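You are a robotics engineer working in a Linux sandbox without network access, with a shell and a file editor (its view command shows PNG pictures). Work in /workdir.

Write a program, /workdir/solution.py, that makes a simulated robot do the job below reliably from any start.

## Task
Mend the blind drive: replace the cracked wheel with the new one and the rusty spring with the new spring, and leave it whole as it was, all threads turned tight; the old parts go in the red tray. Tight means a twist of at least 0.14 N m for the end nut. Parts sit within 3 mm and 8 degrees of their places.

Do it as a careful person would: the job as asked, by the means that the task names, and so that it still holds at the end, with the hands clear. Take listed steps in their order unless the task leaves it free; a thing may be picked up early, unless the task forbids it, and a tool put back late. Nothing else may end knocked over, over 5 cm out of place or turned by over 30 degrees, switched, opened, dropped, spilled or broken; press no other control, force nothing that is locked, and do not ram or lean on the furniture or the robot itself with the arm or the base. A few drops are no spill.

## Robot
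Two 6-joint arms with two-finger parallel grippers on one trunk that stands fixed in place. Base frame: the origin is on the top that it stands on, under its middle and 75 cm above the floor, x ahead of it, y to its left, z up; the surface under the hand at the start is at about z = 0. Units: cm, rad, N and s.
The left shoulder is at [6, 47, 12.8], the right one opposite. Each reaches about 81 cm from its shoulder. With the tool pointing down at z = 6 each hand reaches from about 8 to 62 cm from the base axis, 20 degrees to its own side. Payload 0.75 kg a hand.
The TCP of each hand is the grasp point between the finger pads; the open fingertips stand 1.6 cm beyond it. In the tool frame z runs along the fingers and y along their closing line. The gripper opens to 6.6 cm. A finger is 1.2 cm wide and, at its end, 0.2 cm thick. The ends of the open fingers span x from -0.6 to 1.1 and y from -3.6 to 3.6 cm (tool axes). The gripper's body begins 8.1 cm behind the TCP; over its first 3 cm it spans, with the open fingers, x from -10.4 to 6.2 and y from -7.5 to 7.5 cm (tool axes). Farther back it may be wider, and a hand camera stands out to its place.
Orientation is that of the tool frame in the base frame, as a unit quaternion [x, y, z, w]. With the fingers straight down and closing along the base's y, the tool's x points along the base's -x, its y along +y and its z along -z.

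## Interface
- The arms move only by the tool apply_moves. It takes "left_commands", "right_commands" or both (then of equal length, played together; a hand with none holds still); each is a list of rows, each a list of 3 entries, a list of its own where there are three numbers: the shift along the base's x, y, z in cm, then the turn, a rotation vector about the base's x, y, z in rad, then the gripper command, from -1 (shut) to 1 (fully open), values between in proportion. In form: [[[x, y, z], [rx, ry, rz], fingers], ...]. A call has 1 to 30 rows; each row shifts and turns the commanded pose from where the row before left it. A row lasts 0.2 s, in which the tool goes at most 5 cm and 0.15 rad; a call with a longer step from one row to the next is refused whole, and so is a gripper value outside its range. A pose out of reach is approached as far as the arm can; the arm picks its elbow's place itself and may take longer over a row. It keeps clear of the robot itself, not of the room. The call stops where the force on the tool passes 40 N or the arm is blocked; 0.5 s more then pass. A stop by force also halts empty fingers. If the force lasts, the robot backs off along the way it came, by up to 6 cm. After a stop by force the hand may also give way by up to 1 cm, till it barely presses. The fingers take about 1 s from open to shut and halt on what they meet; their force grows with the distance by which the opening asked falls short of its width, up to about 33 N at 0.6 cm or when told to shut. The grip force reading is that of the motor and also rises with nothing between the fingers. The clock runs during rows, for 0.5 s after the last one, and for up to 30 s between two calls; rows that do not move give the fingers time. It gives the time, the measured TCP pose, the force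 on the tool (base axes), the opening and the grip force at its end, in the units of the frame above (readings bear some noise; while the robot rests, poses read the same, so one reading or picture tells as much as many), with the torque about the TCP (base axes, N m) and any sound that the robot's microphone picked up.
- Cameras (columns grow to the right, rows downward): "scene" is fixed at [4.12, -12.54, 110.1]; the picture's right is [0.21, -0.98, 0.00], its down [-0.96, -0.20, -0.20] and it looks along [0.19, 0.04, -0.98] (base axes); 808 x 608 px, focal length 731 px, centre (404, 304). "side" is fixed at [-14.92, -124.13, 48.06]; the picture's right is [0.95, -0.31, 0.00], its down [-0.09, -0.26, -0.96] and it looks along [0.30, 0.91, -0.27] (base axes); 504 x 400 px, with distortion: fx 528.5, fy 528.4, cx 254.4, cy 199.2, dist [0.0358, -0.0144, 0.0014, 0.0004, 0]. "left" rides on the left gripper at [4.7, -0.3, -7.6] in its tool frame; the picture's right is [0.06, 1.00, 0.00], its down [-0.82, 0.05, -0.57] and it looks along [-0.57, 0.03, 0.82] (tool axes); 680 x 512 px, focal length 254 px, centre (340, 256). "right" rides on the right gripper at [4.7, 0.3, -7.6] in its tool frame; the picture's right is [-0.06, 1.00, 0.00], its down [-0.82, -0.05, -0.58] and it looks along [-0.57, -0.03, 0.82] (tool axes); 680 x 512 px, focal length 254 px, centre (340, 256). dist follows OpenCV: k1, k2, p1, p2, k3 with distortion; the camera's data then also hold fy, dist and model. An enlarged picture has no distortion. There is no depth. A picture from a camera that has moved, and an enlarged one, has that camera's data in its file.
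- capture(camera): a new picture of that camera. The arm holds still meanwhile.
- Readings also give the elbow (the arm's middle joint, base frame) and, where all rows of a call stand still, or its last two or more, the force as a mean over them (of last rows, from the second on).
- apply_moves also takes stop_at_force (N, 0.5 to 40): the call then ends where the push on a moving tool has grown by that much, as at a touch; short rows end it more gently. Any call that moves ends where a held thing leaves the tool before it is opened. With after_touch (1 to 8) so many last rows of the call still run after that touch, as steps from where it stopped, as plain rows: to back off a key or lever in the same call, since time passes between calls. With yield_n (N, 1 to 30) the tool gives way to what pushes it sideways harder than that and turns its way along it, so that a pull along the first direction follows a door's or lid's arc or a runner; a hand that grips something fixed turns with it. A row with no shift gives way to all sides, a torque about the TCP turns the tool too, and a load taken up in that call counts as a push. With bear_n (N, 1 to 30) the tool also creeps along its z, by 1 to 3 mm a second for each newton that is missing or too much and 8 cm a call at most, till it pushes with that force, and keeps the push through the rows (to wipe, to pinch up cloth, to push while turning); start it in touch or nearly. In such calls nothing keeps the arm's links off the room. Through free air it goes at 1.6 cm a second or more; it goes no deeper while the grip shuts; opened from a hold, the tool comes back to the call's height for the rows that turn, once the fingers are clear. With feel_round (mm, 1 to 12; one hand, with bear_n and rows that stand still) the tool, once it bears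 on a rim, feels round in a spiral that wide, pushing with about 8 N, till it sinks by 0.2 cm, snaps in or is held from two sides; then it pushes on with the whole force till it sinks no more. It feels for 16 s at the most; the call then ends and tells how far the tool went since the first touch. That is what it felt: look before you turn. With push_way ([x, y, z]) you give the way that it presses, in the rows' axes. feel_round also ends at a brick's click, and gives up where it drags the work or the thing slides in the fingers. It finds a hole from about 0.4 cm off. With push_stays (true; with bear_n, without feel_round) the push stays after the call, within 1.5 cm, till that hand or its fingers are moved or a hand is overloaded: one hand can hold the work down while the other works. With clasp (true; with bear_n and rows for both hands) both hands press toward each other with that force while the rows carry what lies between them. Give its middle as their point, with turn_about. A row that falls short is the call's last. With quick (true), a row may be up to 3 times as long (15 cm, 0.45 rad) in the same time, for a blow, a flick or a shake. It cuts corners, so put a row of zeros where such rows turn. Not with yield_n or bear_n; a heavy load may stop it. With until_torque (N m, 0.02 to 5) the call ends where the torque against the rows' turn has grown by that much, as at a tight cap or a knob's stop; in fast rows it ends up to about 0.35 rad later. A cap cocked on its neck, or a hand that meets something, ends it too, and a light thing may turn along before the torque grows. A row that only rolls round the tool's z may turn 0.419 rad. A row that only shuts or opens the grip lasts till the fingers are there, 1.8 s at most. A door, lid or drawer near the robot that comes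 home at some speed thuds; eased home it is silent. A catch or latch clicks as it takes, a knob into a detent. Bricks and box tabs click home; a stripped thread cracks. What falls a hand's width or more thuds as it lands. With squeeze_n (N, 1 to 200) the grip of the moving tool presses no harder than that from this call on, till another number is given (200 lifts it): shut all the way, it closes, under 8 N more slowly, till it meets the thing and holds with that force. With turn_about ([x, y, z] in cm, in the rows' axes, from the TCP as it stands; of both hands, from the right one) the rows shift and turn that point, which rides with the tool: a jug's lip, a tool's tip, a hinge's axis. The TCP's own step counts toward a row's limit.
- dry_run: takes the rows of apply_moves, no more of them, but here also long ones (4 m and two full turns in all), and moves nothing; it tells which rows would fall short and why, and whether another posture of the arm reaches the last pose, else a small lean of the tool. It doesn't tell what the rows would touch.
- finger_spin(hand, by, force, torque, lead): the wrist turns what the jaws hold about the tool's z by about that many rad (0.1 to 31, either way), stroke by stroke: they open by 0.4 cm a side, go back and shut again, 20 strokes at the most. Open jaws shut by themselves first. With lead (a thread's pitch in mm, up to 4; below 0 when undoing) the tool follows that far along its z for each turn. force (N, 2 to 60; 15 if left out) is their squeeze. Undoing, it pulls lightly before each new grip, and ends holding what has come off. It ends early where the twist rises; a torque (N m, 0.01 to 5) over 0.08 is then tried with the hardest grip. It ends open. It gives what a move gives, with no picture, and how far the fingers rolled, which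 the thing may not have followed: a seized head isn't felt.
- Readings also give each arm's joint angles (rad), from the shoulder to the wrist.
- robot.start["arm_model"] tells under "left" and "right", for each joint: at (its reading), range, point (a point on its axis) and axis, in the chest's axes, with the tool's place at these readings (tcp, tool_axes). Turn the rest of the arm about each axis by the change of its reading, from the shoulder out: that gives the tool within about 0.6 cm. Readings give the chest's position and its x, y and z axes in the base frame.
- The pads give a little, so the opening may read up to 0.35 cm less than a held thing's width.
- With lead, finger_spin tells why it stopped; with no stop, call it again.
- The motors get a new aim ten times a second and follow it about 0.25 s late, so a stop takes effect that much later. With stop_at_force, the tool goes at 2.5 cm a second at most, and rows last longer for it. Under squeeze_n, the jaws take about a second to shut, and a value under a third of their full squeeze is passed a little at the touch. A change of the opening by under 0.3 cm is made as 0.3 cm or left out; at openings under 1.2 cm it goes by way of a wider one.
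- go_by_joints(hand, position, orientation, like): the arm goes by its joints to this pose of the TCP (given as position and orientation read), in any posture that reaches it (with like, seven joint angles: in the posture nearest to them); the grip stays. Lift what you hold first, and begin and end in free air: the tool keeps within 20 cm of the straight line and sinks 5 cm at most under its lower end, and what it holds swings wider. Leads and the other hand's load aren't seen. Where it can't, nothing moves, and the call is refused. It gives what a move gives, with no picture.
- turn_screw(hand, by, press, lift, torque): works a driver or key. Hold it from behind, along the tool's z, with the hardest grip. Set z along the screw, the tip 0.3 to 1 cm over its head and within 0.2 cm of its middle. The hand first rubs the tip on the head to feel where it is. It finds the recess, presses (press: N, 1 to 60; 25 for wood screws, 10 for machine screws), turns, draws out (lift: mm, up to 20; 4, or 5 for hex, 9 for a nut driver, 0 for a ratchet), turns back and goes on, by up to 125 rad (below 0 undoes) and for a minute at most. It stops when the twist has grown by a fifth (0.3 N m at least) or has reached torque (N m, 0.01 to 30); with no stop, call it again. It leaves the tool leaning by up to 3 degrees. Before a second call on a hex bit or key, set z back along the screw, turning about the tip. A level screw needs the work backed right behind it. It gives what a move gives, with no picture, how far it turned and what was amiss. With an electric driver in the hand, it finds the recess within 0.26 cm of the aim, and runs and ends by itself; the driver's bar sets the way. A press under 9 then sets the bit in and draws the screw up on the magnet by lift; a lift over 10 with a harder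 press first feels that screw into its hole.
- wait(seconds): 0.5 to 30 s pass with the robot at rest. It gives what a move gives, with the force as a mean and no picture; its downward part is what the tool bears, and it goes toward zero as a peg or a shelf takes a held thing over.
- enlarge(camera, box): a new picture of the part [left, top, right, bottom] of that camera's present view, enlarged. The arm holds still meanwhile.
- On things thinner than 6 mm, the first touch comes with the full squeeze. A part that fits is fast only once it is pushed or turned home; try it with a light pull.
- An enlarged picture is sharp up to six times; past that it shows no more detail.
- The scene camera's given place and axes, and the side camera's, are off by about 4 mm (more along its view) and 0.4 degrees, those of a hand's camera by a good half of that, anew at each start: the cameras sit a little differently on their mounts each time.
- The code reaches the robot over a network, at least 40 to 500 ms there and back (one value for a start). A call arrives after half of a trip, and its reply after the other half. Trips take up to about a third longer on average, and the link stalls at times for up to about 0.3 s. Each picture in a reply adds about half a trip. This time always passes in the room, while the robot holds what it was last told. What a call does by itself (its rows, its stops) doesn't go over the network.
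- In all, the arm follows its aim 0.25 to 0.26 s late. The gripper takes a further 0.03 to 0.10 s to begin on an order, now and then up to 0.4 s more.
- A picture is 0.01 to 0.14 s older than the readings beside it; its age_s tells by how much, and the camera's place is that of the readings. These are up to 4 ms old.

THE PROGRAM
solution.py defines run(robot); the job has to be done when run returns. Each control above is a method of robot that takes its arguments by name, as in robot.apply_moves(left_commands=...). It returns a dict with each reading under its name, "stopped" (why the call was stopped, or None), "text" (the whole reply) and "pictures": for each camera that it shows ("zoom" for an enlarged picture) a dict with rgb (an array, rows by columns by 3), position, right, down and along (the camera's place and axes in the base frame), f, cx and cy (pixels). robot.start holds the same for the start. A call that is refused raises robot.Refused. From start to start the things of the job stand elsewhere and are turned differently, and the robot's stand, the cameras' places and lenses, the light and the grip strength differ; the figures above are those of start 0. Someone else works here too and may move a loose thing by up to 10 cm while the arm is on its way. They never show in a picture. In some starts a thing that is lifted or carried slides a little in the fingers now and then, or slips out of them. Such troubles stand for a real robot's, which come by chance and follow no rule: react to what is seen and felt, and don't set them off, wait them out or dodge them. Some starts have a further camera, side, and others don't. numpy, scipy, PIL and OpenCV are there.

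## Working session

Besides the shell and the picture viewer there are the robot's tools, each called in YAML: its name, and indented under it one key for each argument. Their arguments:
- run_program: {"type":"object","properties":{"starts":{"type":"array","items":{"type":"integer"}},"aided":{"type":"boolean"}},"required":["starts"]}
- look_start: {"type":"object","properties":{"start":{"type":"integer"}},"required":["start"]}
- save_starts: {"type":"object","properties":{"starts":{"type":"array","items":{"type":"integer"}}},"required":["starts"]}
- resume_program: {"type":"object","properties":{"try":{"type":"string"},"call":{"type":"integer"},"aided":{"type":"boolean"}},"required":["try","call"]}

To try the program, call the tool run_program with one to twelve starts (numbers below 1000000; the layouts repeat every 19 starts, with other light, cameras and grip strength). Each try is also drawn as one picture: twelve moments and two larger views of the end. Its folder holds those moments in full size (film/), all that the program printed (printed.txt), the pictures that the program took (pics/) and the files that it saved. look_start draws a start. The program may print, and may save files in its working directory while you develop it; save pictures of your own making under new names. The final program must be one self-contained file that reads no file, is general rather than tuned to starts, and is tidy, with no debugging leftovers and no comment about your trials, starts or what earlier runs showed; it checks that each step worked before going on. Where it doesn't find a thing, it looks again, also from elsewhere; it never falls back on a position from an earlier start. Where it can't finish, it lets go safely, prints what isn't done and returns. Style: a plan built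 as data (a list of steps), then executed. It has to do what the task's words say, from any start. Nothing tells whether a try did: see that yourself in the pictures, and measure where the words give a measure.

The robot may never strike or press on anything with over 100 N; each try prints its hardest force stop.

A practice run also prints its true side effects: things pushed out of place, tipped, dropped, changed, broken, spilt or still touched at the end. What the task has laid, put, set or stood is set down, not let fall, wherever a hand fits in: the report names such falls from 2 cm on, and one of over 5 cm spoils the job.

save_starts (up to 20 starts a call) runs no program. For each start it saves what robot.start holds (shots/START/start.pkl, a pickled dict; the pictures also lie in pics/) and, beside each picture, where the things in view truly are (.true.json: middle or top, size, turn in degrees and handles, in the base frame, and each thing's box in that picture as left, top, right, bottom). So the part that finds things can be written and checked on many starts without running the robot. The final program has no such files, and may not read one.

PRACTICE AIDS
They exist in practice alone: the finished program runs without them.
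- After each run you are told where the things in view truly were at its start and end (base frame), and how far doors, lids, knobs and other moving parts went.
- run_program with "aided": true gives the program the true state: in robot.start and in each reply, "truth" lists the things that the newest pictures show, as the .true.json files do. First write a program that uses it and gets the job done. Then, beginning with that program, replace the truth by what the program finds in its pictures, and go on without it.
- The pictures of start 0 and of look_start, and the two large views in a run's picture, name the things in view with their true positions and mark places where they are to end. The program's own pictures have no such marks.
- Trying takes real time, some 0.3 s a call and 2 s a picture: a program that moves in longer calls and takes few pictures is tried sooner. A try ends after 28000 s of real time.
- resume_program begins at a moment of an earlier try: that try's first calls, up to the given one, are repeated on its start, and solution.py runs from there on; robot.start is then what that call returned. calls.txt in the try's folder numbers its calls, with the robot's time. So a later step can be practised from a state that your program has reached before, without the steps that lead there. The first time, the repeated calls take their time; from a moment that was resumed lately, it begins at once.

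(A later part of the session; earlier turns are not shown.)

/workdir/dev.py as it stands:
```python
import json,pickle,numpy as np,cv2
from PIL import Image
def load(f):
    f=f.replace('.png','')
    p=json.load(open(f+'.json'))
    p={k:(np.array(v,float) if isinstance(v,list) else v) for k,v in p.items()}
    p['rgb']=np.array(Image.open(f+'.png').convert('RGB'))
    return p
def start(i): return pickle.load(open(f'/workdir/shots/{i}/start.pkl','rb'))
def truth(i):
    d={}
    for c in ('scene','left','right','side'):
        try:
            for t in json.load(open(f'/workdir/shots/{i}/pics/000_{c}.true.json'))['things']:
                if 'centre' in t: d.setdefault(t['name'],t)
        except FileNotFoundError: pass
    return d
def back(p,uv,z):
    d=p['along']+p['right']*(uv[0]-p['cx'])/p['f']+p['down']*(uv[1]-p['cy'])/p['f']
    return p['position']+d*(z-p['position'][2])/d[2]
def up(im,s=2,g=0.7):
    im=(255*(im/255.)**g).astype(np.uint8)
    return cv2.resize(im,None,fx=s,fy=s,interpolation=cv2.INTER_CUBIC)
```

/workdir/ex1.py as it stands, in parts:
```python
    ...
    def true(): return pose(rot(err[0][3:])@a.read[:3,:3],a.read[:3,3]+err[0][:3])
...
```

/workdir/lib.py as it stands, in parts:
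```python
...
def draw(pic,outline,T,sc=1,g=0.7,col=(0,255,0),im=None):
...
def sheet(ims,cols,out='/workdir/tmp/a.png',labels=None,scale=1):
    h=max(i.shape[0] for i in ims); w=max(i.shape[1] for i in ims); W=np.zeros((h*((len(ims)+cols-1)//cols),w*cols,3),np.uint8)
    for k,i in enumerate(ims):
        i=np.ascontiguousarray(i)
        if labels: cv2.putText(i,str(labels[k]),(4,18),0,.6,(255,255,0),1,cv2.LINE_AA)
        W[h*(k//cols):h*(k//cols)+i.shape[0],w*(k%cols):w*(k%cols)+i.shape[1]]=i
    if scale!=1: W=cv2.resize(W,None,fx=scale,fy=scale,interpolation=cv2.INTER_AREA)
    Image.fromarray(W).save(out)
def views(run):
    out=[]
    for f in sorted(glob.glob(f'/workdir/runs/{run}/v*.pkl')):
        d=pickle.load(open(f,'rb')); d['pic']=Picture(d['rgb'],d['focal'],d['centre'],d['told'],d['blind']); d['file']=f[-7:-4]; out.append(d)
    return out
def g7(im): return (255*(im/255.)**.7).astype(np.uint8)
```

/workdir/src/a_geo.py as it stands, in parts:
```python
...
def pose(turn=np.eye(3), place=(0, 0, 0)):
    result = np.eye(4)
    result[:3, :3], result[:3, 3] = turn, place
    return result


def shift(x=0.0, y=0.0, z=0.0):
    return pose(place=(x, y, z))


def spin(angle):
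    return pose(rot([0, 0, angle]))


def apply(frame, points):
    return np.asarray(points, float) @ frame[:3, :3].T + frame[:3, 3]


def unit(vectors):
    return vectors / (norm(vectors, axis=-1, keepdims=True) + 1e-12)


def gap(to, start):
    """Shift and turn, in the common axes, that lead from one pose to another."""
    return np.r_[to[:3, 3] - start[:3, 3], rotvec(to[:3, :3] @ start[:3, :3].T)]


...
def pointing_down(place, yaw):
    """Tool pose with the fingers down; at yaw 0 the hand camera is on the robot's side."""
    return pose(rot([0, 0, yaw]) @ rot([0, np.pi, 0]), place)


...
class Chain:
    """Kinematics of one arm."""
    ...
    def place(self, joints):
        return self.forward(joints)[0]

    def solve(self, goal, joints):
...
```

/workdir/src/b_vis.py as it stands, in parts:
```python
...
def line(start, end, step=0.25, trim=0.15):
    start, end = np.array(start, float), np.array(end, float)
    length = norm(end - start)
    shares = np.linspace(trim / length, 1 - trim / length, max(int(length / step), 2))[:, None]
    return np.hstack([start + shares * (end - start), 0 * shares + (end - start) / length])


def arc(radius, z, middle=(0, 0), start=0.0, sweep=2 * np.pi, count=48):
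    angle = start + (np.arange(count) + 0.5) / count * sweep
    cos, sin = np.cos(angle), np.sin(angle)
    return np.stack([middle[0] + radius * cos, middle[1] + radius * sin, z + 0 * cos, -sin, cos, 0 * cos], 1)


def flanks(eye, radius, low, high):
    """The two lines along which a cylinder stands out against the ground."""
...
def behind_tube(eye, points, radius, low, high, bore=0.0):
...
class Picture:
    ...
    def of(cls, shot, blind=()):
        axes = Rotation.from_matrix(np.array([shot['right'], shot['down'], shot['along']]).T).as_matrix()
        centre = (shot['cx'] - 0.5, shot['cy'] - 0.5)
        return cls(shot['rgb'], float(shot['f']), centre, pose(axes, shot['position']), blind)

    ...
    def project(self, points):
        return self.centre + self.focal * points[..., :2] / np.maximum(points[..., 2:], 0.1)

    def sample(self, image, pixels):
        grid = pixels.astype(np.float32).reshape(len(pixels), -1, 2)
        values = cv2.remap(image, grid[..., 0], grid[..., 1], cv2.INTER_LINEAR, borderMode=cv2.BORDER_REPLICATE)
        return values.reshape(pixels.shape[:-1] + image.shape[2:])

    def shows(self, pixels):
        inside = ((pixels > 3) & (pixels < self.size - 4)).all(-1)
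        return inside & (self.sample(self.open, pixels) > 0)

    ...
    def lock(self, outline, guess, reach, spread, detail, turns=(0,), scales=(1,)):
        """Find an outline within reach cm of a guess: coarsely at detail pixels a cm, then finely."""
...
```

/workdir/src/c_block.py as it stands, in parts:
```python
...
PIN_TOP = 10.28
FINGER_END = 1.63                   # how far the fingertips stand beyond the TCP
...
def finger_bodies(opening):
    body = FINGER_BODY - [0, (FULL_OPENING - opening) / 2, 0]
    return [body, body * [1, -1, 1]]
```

View /workdir/tmp/a.png

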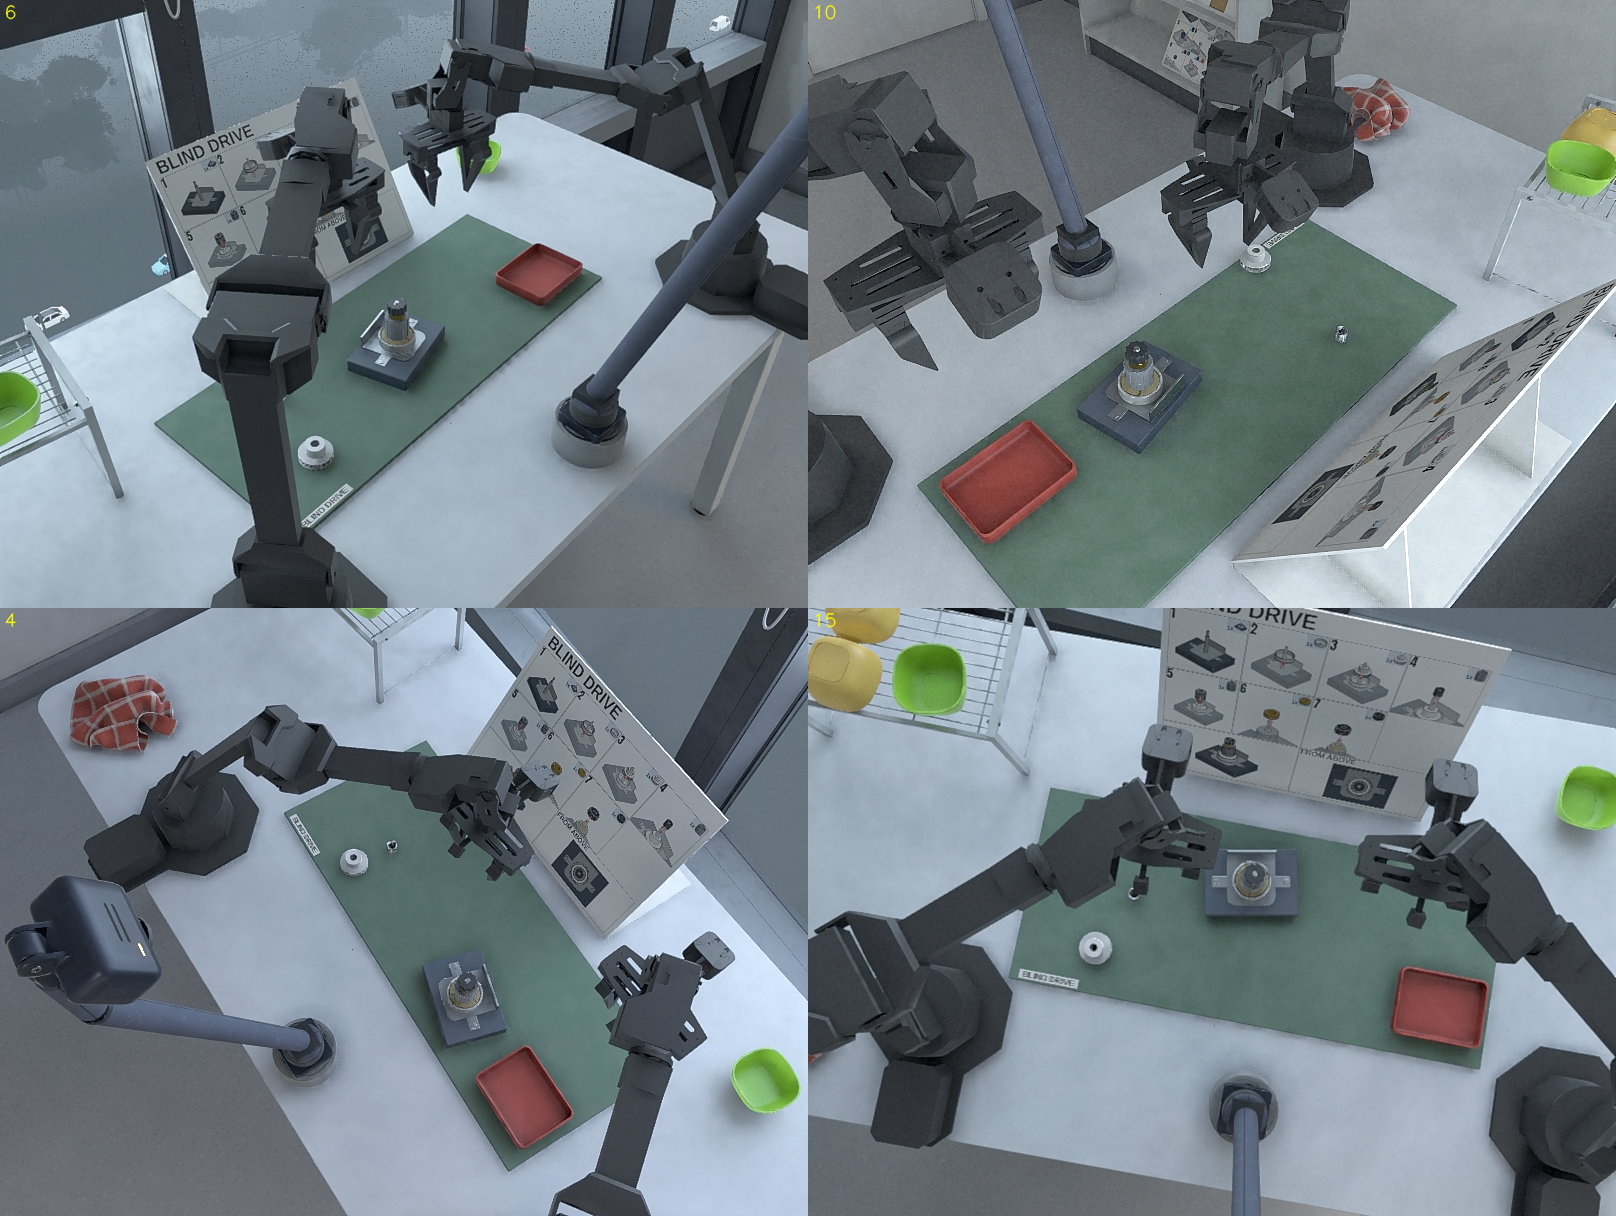

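```bash
cd /workdir && cat > src/d_parts.py <<'EOF'
@dataclass(frozen=True)
class Shape:
    """A round part. All heights but the seat's are above its underside."""
    rings: tuple                    # sharp edges: radius, height and, if lobed, the lobes' depth
    tubes: tuple                    # solids: radius, low, high, bore
    width: float                    # between the fingers
    tip: float                      # height of the fingertips when it is held
    seat: float                     # height of its underside on the pin
    smooth: bool = True             # its walls have straight flanks

    @property
    def radius(self):
        return max(ring[0] for ring in self.rings)

    @property
    def height(self):
        return max(tube[2] for tube in self.tubes)

    @property
    def lobed(self):
        return any(len(ring) > 2 for ring in self.rings)

    @property
    def hold(self):
        """Height of the TCP when it is held."""
        return self.tip + FINGER_END

    def rims(self, margin=0.0):
        return np.vstack([arc(self.radius + margin, z, count=12)[:, :3] for z in (-margin, self.height + margin)])

    def tubes_at(self, z):
        return [(radius, low + z, high + z, bore) for radius, low, high, bore in self.tubes]

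    def outline(self, others=()):
        """Its outline, less what it hides of itself and what other tubes on its axis hide."""
        rings = [arc(*ring, count=60) if len(ring) == 2 else lobes(*ring) for ring in self.rings]

        def outline(eye):
            sides = [flanks(eye, radius + 0.02, low, high) for radius, low, high, _ in self.tubes if self.smooth]
            edges = np.vstack(rings + sides)
            hidden = np.any([behind_tube(eye, edges[:, :3], *tube) for tube in [*self.tubes, *others]], 0)
            return edges[~hidden]

        return outline

    def skin(self, eye):
        """Points on the wall that faces the eye and on the top."""
        radius, low, high, bore = self.tubes[-1]
        facing = np.arctan2(eye[1], eye[0]) - 1
        walls = [arc(radius, z, start=facing, sweep=2, count=12) for z in np.linspace(low, high, 6)[1:-1]]
        return np.vstack(walls + [arc((radius + bore) / 2, high, count=24)])[:, :3]


def lobes(radius, z, depth, count=10):
    angle = (np.arange(120) + 0.5) / 120 * 2 * np.pi
    out = np.stack([np.cos(angle), np.sin(angle), 0 * angle], 1)
    reach, slope = radius + depth * np.cos(count * angle), -count * depth * np.sin(count * angle)
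    along = slope[:, None] * out + reach[:, None] * np.cross([0, 0, 1], out)
    return np.hstack([reach[:, None] * out + [0, 0, z], unit(along)])


WHEEL = Shape(((1.347, 2.6), (0.633, 2.6), (2.397, 1.0), (2.396, 0.054), (1.396, 1.135)),
              ((2.38, 0, 1, 0), (1.33, 1, 2.6, 0.63)), width=2.7, tip=1.35, seat=2.8)
SPRING = Shape(((0.877, 1.75), (0.677, 1.84), (0.882, 0.43)), ((0.88, 0.17, 1.75, 0.7),), width=1.7, tip=0.5, seat=5.35)
ADAPTER = Shape(((1.768, 3.5), (0.647, 3.5), (1.809, -0.02)), ((1.76, 0, 3.5, 0.65),),
                width=3.5, tip=2.0, seat=4.12, smooth=False)
COLLAR = Shape(((1.254, 0.9), (1.299, 0.823), (0.706, 0.89), (0.626, 0.805), (1.298, 0.03), (0.625, 0.07)),
               ((1.28, 0.06, 0.82, 0.64),), width=2.5, tip=0.2, seat=7.64)
NUT = Shape(((0.429, 1.4), (1.313, 1.415, 0.075), (1.408, 0.085, 0.08)), ((1.25, 0, 1.4, 0.43),),
            width=2.7, tip=0.15, seat=8.62, smooth=False)
BARE_PIN = [(0.6, 0, 8.4, 0), (0.42, 8.4, PIN_TOP, 0), (2.85, 2.5, 3.95, 2.5)]
EOF
cat > tmp/c1.py <<'EOF'
import sys; sys.path.insert(0,'/workdir')
from lib import *
S=dict(nut=NUT,collar=COLLAR,adapter=ADAPTER,spring=SPRING,wheel=WHEEL)
def col(pic,sh,P):
    px=pic.project(apply(P,sh.skin(inv(P)[:3,3]))); px=px[pic.shows(px)]
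    c=pic.sample(pic.rgb,px).astype(float); m=c.mean(0)
    return m.round(),'warm %.2f'%((m[0]-m[2])/(m[0]+m[2])),'green %.2f'%((2*m[1]-m[0]-m[2])/(2*m[1]+m[0]+m[2])),np.percentile(c.mean(1),[10,50,90]).round()
ims=[];lab=[]
for v in views('010_start0'):
    if 'part' not in v or v['tag'].split()[0] not in S: continue
    n,kind=v['tag'].split()[:2]; sh=S[n]
    out=sh.outline([(r,l-sh.seat,h-sh.seat,b) for r,l,h,b in BARE_PIN] if kind=='on' else [])
    f=v['pic'].lock(out,inv(v['camera'])@v['part'],.5,(.5,.5,.5,.05,.05,.3 if n=='nut' else .001),30,np.arange(8)*np.pi/40 if n=='nut' else (0,),(.98,1,1.02))
    T=v['camera']@f.pose
    print(v['tag'],'%.2f'%f.support,'z %.2f'%(T[2,3]-.6),np.degrees(T[:2,2]).round(1),*col(v['pic'],sh,f.pose))
for i in range(19):
    t=truth(i); s=start(i)
    for n,sh in (('new wheel',WHEEL),('new spring',SPRING)):
        if n not in t: continue
        for cam in ('scene','left'):
            pic=Picture.of(s['pictures'][cam],finger_bodies(6.6) and [apply(inv(Picture.of(s['pictures'][cam]).told)@Chain(s,'left').tool,b) for b in finger_bodies(6.6)] if cam=='left' else ())
            G=inv(pic.told)@shift(*t[n]['centre'][:2],t[n]['centre'][2]-sh.height/2)
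            if G[2,3]<1 or not pic.shows(pic.project(G[None,:3,3]))[0]: continue
            f=pic.lock(sh.outline(),G,2.5,(1,1,1,.05,.05,.001),30)
            try: print(i,n,cam,'%.2f'%f.support,((pic.told@f.pose)[:3,3]-(pic.told@G)[:3,3]).round(1),*col(pic,sh,f.pose))
            except Exception as e: print(i,n,cam,e)
EOF
python3 tmp/c1.py
```

```text
nut held 0.89 z 12.32 [-0.5  0. ] [35. 41. 44.] warm -0.12 green 0.02 [23. 29. 70.]
nut parked 0.83 z -0.01 [-0. -0.] [34. 40. 43.] warm -0.12 green 0.02 [17. 25. 70.]
nut far 0.87 z 0.07 [-0.1  0.1] [34. 41. 43.] warm -0.12 green 0.03 [14. 26. 74.]
collar on pin 0.90 z 7.63 [ 0.1 -0.1] [90. 84. 51.] warm 0.28 green 0.09 [ 38.  57. 139.]
collar held 0.97 z 12.38 [-0.3 -0.2] [76. 71. 34.] warm 0.38 green 0.13 [ 32.  39. 109.]
collar parked 0.94 z -0.01 [-0.   0.1] [72. 70. 31.] warm 0.40 green 0.15 [ 26.  38. 125.]
collar far 0.91 z -0.02 [-0.2  0.1] [76. 72. 29.] warm 0.45 green 0.16 [ 20.  28. 138.]
adapter on pin 0.69 z 4.09 [0.1 0.3] [80. 89. 94.] warm -0.08 green 0.01 [ 65.  84. 125.]
adapter held 0.71 z 13.02 [ 0.2 -0.5] [67. 77. 82.] warm -0.10 green 0.01 [ 56.  66. 112.]
adapter parked 0.74 z -0.01 [-0.   0.2] [67. 78. 82.] warm -0.10 green 0.02 [ 47.  61. 119.]
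adapter far 0.75 z 0.03 [-0.   0.2] [67. 77. 82.] warm -0.10 green 0.02 [ 46.  56. 124.]
spring on pin 0.63 z 5.17 [0.  0.2] [59. 42. 36.] warm 0.24 green -0.06 [32. 38. 75.]
spring held 0.64 z 12.21 [ 0.5 -0.1] [41. 26. 21.] warm 0.34 green -0.09 [16. 30. 41.]
spring parked 0.68 z -0.19 [0.2 0.3] [51. 32. 26.] warm 0.33 green -0.08 [24. 31. 54.]
spring far 0.77 z -0.16 [0.5 0.3] [49. 31. 24.] warm 0.34 green -0.08 [22. 29. 55.]
wheel on pin 0.73 z 2.80 [-0.3 -0.2] [86. 84. 62.] warm 0.17 green 0.06 [ 64.  75. 107.]
wheel held 0.78 z 11.79 [-0.3 -0.2] [93. 90. 67.] warm 0.17 green 0.06 [ 65.  78. 127.]
wheel parked 0.85 z -0.01 [-0.1 -0. ] [108. 105.  78.] warm 0.16 green 0.06 [ 65.  81. 151.]
wheel far 0.79 z 0.05 [-0.4 -0.1] [101.  99.  73.] warm 0.16 green 0.06 [ 58.  68. 152.]
0 new wheel scene 0.88 [-0.6  0.7  0.6] [143. 157. 169.] warm -0.08 green 0.00 [124. 146. 206.]
0 new spring scene 0.62 [-0.7  0.7 -0.4] [62. 74. 75.] warm -0.10 green 0.04 [ 38.  62. 118.]
1 new wheel scene 0.85 [-0.5 -0.7 -0.5] [109. 122. 133.] warm -0.10 green 0.00 [ 76. 116. 167.]
1 new spring scene 0.83 [-0.2 -0.4 -0.3] [ 79.  92. 100.] warm -0.12 green 0.02 [ 41.  85. 149.]
1 new spring left 0.77 [-0.3 -0.7 -0.9] [ 88. 102. 109.] warm -0.11 green 0.01 [ 39.  82. 179.]
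2 new wheel scene 0.86 [-0.1 -0.4  0.2] [116. 133. 149.] warm -0.12 green 0.00 [ 87. 111. 190.]
2 new wheel left 0.87 [0.6 1.  0.4] [143. 163. 176.] warm -0.10 green 0.01 [111. 176. 185.]
2 new spring scene 0.88 [ 0.  -0.6  0. ] [ 96. 111. 117.] warm -0.10 green 0.02 [ 43.  87. 216.]
2 new spring left 0.83 [ 0.7  0.8 -0.1] [115. 132. 137.] warm -0.09 green 0.02 [ 72. 120. 196.]
3 new wheel scene 0.85 [-0.3  0.3 -0.1] [128. 145. 157.] warm -0.10 green 0.01 [103. 147. 165.]
3 new spring scene 0.80 [-0.2  0.3 -0.1] [ 96. 112. 119.] warm -0.11 green 0.02 [ 56. 102. 177.]
3 new spring left 0.91 [-1.3 -0.1 -1.3] [71. 87. 90.] warm -0.11 green 0.04 [ 40.  63. 168.]
4 new wheel scene 0.80 [-0.5  0.1  0.1] [110. 122. 136.] warm -0.10 green -0.00 [ 71. 124. 167.]
4 new wheel left 0.39 [1.5 0.3 1.2] [118. 131. 137.] warm -0.07 green 0.01 [ 64. 142. 167.]
4 new spring scene 0.82 [-0.4  0.  -0. ] [ 81.  93. 100.] warm -0.10 green 0.01 [ 51.  80. 144.]
4 new spring left 0.72 [ 1.5  0.3 -0.3] [ 95. 106. 111.] warm -0.08 green 0.01 [ 60.  97. 160.]
5 new wheel scene 0.89 [ 0.4  0.6 -0.3] [105. 121. 128.] warm -0.10 green 0.02 [ 71. 111. 168.]
5 new wheel left 0.75 [1.6 1.  0.9] [140. 155. 169.] warm -0.09 green 0.00 [115. 165. 181.]
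5 new spring scene 0.87 [ 0.4  0.4 -0. ] [ 86. 101. 104.] warm -0.09 green 0.03 [ 47.  83. 175.]
5 new spring left 0.66 [1.5 1.2 0.2] [80. 92. 99.] warm -0.11 green 0.02 [ 57.  80. 140.]
6 new wheel scene 0.90 [-0.3  0.1  0.4] [104. 118. 126.] warm -0.10 green 0.01 [ 71.  83. 188.]
6 new wheel left 0.74 [-1.1  0.7  1.1] [159. 181. 198.] warm -0.11 green 0.01 [137. 173. 219.]
6 new spring scene 0.42 [-1.6 -0.7 -1. ] [50. 69. 65.] warm -0.13 green 0.09 [55. 62. 66.]
6 new spring left 0.76 [-0.8  1.2  0.1] [120. 142. 153.] warm -0.12 green 0.02 [102. 143. 169.]
7 new wheel scene 0.81 [-0.2 -0.3 -0.8] [116. 132. 142.] warm -0.10 green 0.01 [ 95. 126. 165.]
7 new spring scene 0.82 [-0.3 -0.4 -0.3] [ 97. 114. 120.] warm -0.10 green 0.03 [ 57. 103. 173.]
7 new spring left 0.92 [0.3 1.7 0.4] [ 93. 110. 119.] warm -0.13 green 0.02 [ 68. 101. 152.]
8 new wheel scene 0.87 [-0.5 -0.5  0.7] [114. 133. 142.] warm -0.11 green 0.02 [ 85. 122. 175.]
8 new spring scene 0.72 [-0.2 -0.1  0.1] [ 88. 104. 111.] warm -0.12 green 0.02 [ 53.  95. 163.]
8 new spring left 0.83 [ 0.4 -0.7 -0.3] [ 82. 100. 109.] warm -0.14 green 0.02 [ 59.  91. 142.]
9 new wheel scene 0.94 [ 0.1  1.1 -0. ] [141. 153. 159.] warm -0.06 green 0.01 [142. 150. 162.]
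9 new spring scene 0.76 [ 0.2  1.2 -0.4] [ 88. 104. 107.] warm -0.10 green 0.03 [ 32.  93. 167.]
9 new spring left 0.69 [-0.8 -1.2 -0.8] [ 94. 116. 124.] warm -0.14 green 0.03 [ 66.  93. 203.]
10 new wheel scene 0.88 [-0.5  0.3 -0.6] [139. 151. 158.] warm -0.06 green 0.01 [115. 158. 174.]
10 new spring scene 0.79 [-0.2 -0.1 -0.1] [ 96. 108. 113.] warm -0.08 green 0.02 [ 59.  93. 193.]
10 new spring left 0.63 [-1.1  2.3  0.1] [83. 95. 98.] warm -0.09 green 0.03 [ 58.  81. 147.]
11 new wheel scene 0.74 [ 0.7 -0.1  1.1] [127. 143. 153.] warm -0.10 green 0.01 [107. 147. 164.]
11 new spring scene 0.75 [0.7 0.1 0.4] [ 92. 106. 114.] warm -0.11 green 0.02 [ 64.  96. 159.]
11 new spring left 0.69 [-1.   0.4  0. ] [ 91. 105. 112.] warm -0.10 green 0.02 [ 65. 104. 133.]
12 new wheel scene 0.85 [-0.1 -0.1 -0.7] [123. 136. 143.] warm -0.07 green 0.01 [ 94. 118. 183.]
12 new spring scene 0.74 [-0.3 -0.3 -0.1] [ 98. 112. 113.] warm -0.07 green 0.03 [ 56.  93. 192.]
12 new spring left 0.75 [-0.6 -0.1 -1.1] [112. 130. 137.] warm -0.10 green 0.02 [ 75. 112. 194.]
13 new wheel scene 0.83 [ 0.3 -0.4 -0.2] [127. 141. 148.] warm -0.08 green 0.01 [ 98. 123. 189.]
13 new spring scene 0.79 [ 0.3 -0.3 -0.1] [ 92. 105. 107.] warm -0.08 green 0.03 [ 52.  88. 178.]
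13 new spring left 0.71 [ 0.8 -0.5 -0.5] [110. 131. 140.] warm -0.12 green 0.02 [ 70. 121. 188.]
14 new wheel scene 0.85 [-0.2 -0.5  0.4] [119. 138. 151.] warm -0.12 green 0.01 [ 96. 137. 175.]
14 new spring scene 0.83 [ 0.3 -0.8 -0. ] [100. 118. 123.] warm -0.10 green 0.03 [ 48. 102. 195.]
14 new spring left 0.70 [0.9 0.6 0.4] [ 94. 106. 108.] warm -0.07 green 0.02 [ 58.  93. 160.]
15 new wheel scene 0.79 [-0.4  0.4  1. ] [141. 156. 168.] warm -0.09 green 0.00 [115. 167. 190.]
15 new spring scene 0.51 [ 0.6 -0.5  0.2] [28. 39. 39.] warm -0.15 green 0.07 [21. 30. 57.]
15 new spring left 0.81 [-0.5  0.  -0.2] [ 86. 107. 116.] warm -0.15 green 0.03 [ 71.  98. 141.]
16 new wheel scene 0.87 [ 0.4  0.1 -0. ] [102. 113. 122.] warm -0.09 green 0.01 [ 73. 102. 154.]
16 new wheel left 0.87 [-1.2  0.2  0.9] [130. 151. 162.] warm -0.11 green 0.02 [135. 144. 163.]
16 new spring scene 0.82 [0.6 0.1 0.2] [69. 80. 84.] warm -0.10 green 0.02 [ 47.  74. 108.]
16 new spring left 0.68 [-1.1 -0.6 -0.8] [54. 68. 73.] warm -0.15 green 0.04 [ 30.  54. 120.]
17 new wheel scene 0.84 [ 0.7 -1.1  0.2] [102. 117. 129.] warm -0.12 green 0.01 [ 77. 106. 159.]
17 new spring scene 0.76 [ 0.9 -1.  -0. ] [68. 83. 88.] warm -0.13 green 0.03 [ 52.  74. 126.]
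17 new spring left 0.98 [ 0.1  0.8 -0.4] [ 93. 108. 112.] warm -0.09 green 0.03 [ 57.  98. 175.]
18 new wheel scene 0.78 [-0.4 -0.4  0.8] [118. 132. 141.] warm -0.09 green 0.01 [102. 136. 153.]
18 new spring scene 0.73 [-0.2 -0.2 -0.3] [67. 80. 84.] warm -0.11 green 0.03 [ 39.  70. 117.]
18 new spring left 0.68 [ 1.9 -0.2  1.6] [69. 82. 91.] warm -0.14 green 0.01 [ 49.  77. 121.]
```

```bash
cd /workdir && cat > tmp/c2.py <<'EOF'
import sys; sys.path.insert(0,'/workdir')
from lib import *
ims=[];lab=[]
for v in views('010_start0'):
    if 'part' in v and v['tag'].split()[0]=='spring': ims.append(g7(v['rgb'])); lab.append(v['tag'])
for k in (18,19,20,21):
    d=pickle.load(open(f'runs/004_start0/v{k:03d}.pkl','rb')); print(type(d), d.keys() if isinstance(d,dict) else [type(x) for x in d])
    p=d if 'rgb' in d else d['p'] if 'p' in d else d['pic']
    ims.append(g7(p['rgb'])); lab.append(k)
sheet(ims,4,labels=lab,scale=.7)
EOF
python3 tmp/c2.py
```

```text
<class 'dict'> dict_keys(['tag', 'pic', 'side', 'read', 'q', 'cmd', 'opening', 'mount', 'told_mount', 'box'])
<class 'dict'> dict_keys(['tag', 'pic', 'side', 'read', 'q', 'cmd', 'opening', 'mount', 'told_mount', 'box'])
<class 'dict'> dict_keys(['tag', 'pic', 'side', 'read', 'q', 'cmd', 'opening', 'mount', 'told_mount', 'box'])
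<class 'dict'> dict_keys(['tag', 'pic', 'side', 'read', 'q', 'cmd', 'opening', 'mount', 'told_mount', 'box'])
```

View /workdir/tmp/a.png

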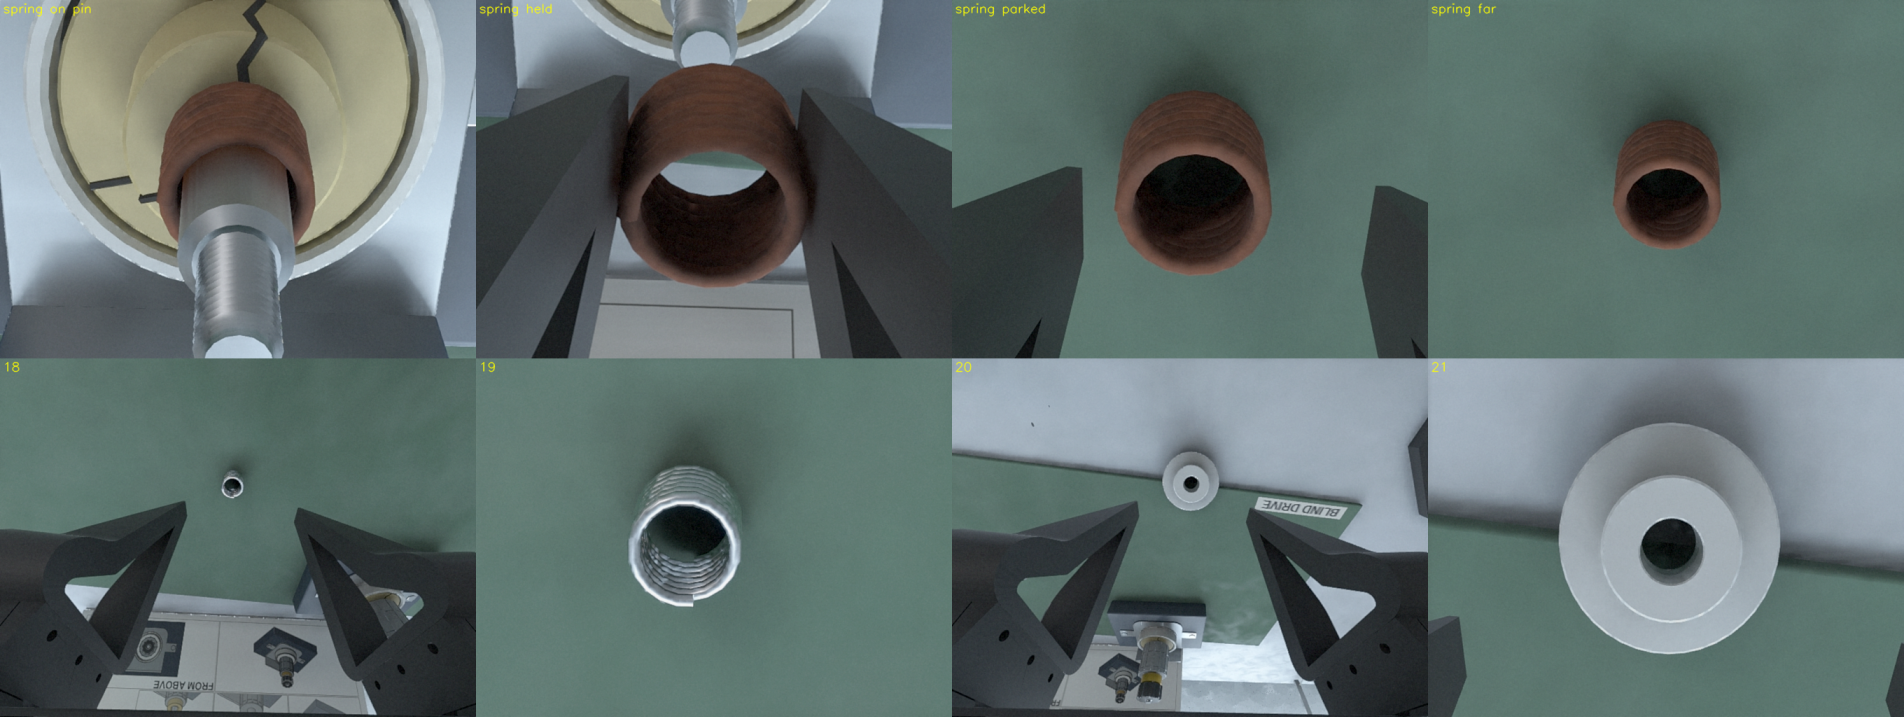

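```bash
cd /workdir && cat > tmp/c3.py <<'EOF'
import sys; sys.path.insert(0,'/workdir')
from lib import *
def rr(hx,hy,r,z):
    E=[line((-hx+r,s*hy,z),(hx-r,s*hy,z),.4) for s in(-1,1)]+[line((s*hx,-hy+r,z),(s*hx,hy-r,z),.4) for s in(-1,1)]
    return np.vstack(E+[arc(r,z,(a*(hx-r),b*(hy-r)),np.arctan2(b,a)-np.pi/4,np.pi/2,4) for a in(-1,1) for b in(-1,1)])
out=lambda eye:np.vstack([rr(6.5,5,1.2,2.2)])
ims=[];lab=[]
for i in range(19):
    s=start(i); t=truth(i)
    T=[x for x in json.load(open(f'shots/{i}/pics/000_scene.true.json'))['things'] if x['name']=='red tray' and 'centre' in x]
    if not T: continue
    t=T[0]; pic=Picture.of(s['pictures']['right']); G=inv(pic.told)@shift(*t['centre'][:2],.6)@spin(np.radians(t['yaw']))
    px=pic.project(G[:3,3])
    if not(60<px[0]<620 and 30<px[1]<260): continue
    f=pic.lock(out,G,4,(2,2,2,.1,.1,.1),8,np.radians([-5,0,5]),(.95,1,1.05)); px=pic.project(f.pose[:3,3]).astype(int)
    im=draw(pic,out,f.pose,3); im=cv2.getRectSubPix(im,(600,450),(float(px[0]*3),float(px[1]*3))); ims.append(im); lab.append('%d %.2f'%(i,f.support))
sheet(ims[:6],3,labels=lab)
s=start(0)
for side in('left','right'):
  K=Chain(s,side); print(K.points, K.axes)
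  sg=1 if side=='left' else -1
  for z in(2.3,6,12,15,17,20,24):
    row=[]
    for r in np.arange(12,62,.25):
        q=K.solve(pointing_down([6+r*.6,sg*(47-r*.8),z],-sg*.9),K.rest if r==12 else q); ok=abs(gap(K.place(q),pointing_down([6+r*.6,sg*(47-r*.8),z],-sg*.9))).max()<1e-3 and (q>K.range[:,0]+.03).all() and (q<K.range[:,1]-.03).all()
        if ok: row.append((r,q.copy()))
    print(z,row[0][0],row[-1][0],row[-1][1].round(2),row[-5][1].round(2),row[-9][1].round(2))
EOF
python3 tmp/c3.py
```

```text
[[ 6.   46.99  8.  ]
 [ 6.   46.99 12.8 ]
 [ 9.83 45.75 43.12]
 [28.85 39.58 43.27]
 [38.36 36.49 43.35]
 [38.15 36.56 32.88]] [[ 0.     0.    -1.   ]
 [ 0.309  0.951  0.   ]
 [ 0.309  0.951  0.   ]
 [-0.951  0.309 -0.007]
 [ 0.309  0.951  0.   ]
 [ 0.02  -0.007  1.   ]]
2.3 12.0 59.75 [0.93 1.17 0.3  0.   1.68 0.03] [0.93 1.03 0.57 0.   1.54 0.03] [0.93 0.95 0.72 0.   1.47 0.03]
6 12.0 59.0 [0.93 1.09 0.33 0.   1.73 0.03] [0.93 0.96 0.58 0.   1.6  0.03] [0.93 0.89 0.72 0.   1.53 0.03]
12 12.0 57.25 [0.93 0.97 0.36 0.   1.81 0.03] [0.93 0.85 0.59 0.   1.7  0.03] [0.93 0.78 0.72 0.   1.64 0.03]
15 12.0 56.25 [0.93 0.94 0.32 0.   1.88 0.03] [0.93 0.81 0.57 0.   1.76 0.03] [0.93 0.73 0.71 0.   1.7  0.03]
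17 12.0 55.5 [0.93 0.93 0.27 0.   1.94 0.03] [0.93 0.78 0.55 0.   1.81 0.03] [0.93 0.7  0.69 0.   1.74 0.03]
20 12.0 54.0 [0.93 0.84 0.33 0.   1.97 0.03] [0.93 0.72 0.56 0.   1.86 0.03] [0.93 0.64 0.7  0.   1.8  0.03]
24 12.0 51.75 [0.93 0.76 0.34 0.   2.04 0.03] [0.93 0.64 0.56 0.   1.94 0.03] [0.93 0.57 0.69 0.   1.88 0.03]
[[  6.   -47.01   8.  ]
 [  6.   -47.01  12.8 ]
 [  9.99 -47.01  43.13]
 [ 29.9  -46.99  41.2 ]
 [ 39.85 -46.98  40.24]
 [ 39.67 -46.98  29.77]] [[ 0.     0.     1.   ]
 [-0.001  1.     0.   ]
 [-0.001  1.     0.   ]
 [ 0.995  0.001 -0.096]
 [-0.001  1.    -0.   ]
 [-0.018 -0.    -1.   ]]
2.3 12.0 59.75 [0.93 1.17 0.3  0.   1.68 0.03] [0.93 1.03 0.57 0.   1.54 0.03] [0.93 0.95 0.72 0.   1.47 0.03]
6 12.0 59.0 [0.93 1.09 0.32 0.   1.73 0.03] [0.93 0.96 0.58 0.   1.6  0.03] [0.93 0.89 0.72 0.   1.53 0.03]
12 12.0 57.25 [0.93 0.97 0.36 0.   1.81 0.03] [0.93 0.85 0.59 0.   1.7  0.03] [0.93 0.78 0.72 0.   1.64 0.03]
15 12.0 56.25 [0.93 0.94 0.32 0.   1.88 0.03] [0.93 0.81 0.57 0.   1.77 0.03] [0.93 0.73 0.71 0.   1.7  0.03]
17 12.0 55.5 [0.93 0.93 0.27 0.   1.94 0.03] [0.93 0.78 0.55 0.   1.81 0.03] [0.93 0.7  0.69 0.   1.74 0.03]
20 12.0 54.0 [0.93 0.84 0.33 0.   1.97 0.03] [0.93 0.72 0.56 0.   1.86 0.03] [0.93 0.64 0.7  0.   1.8  0.03]
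24 12.0 51.75 [0.93 0.76 0.34 0.   2.04 0.03] [0.93 0.64 0.56 0.   1.94 0.03] [0.93 0.57 0.69 0.   1.88 0.03]
```

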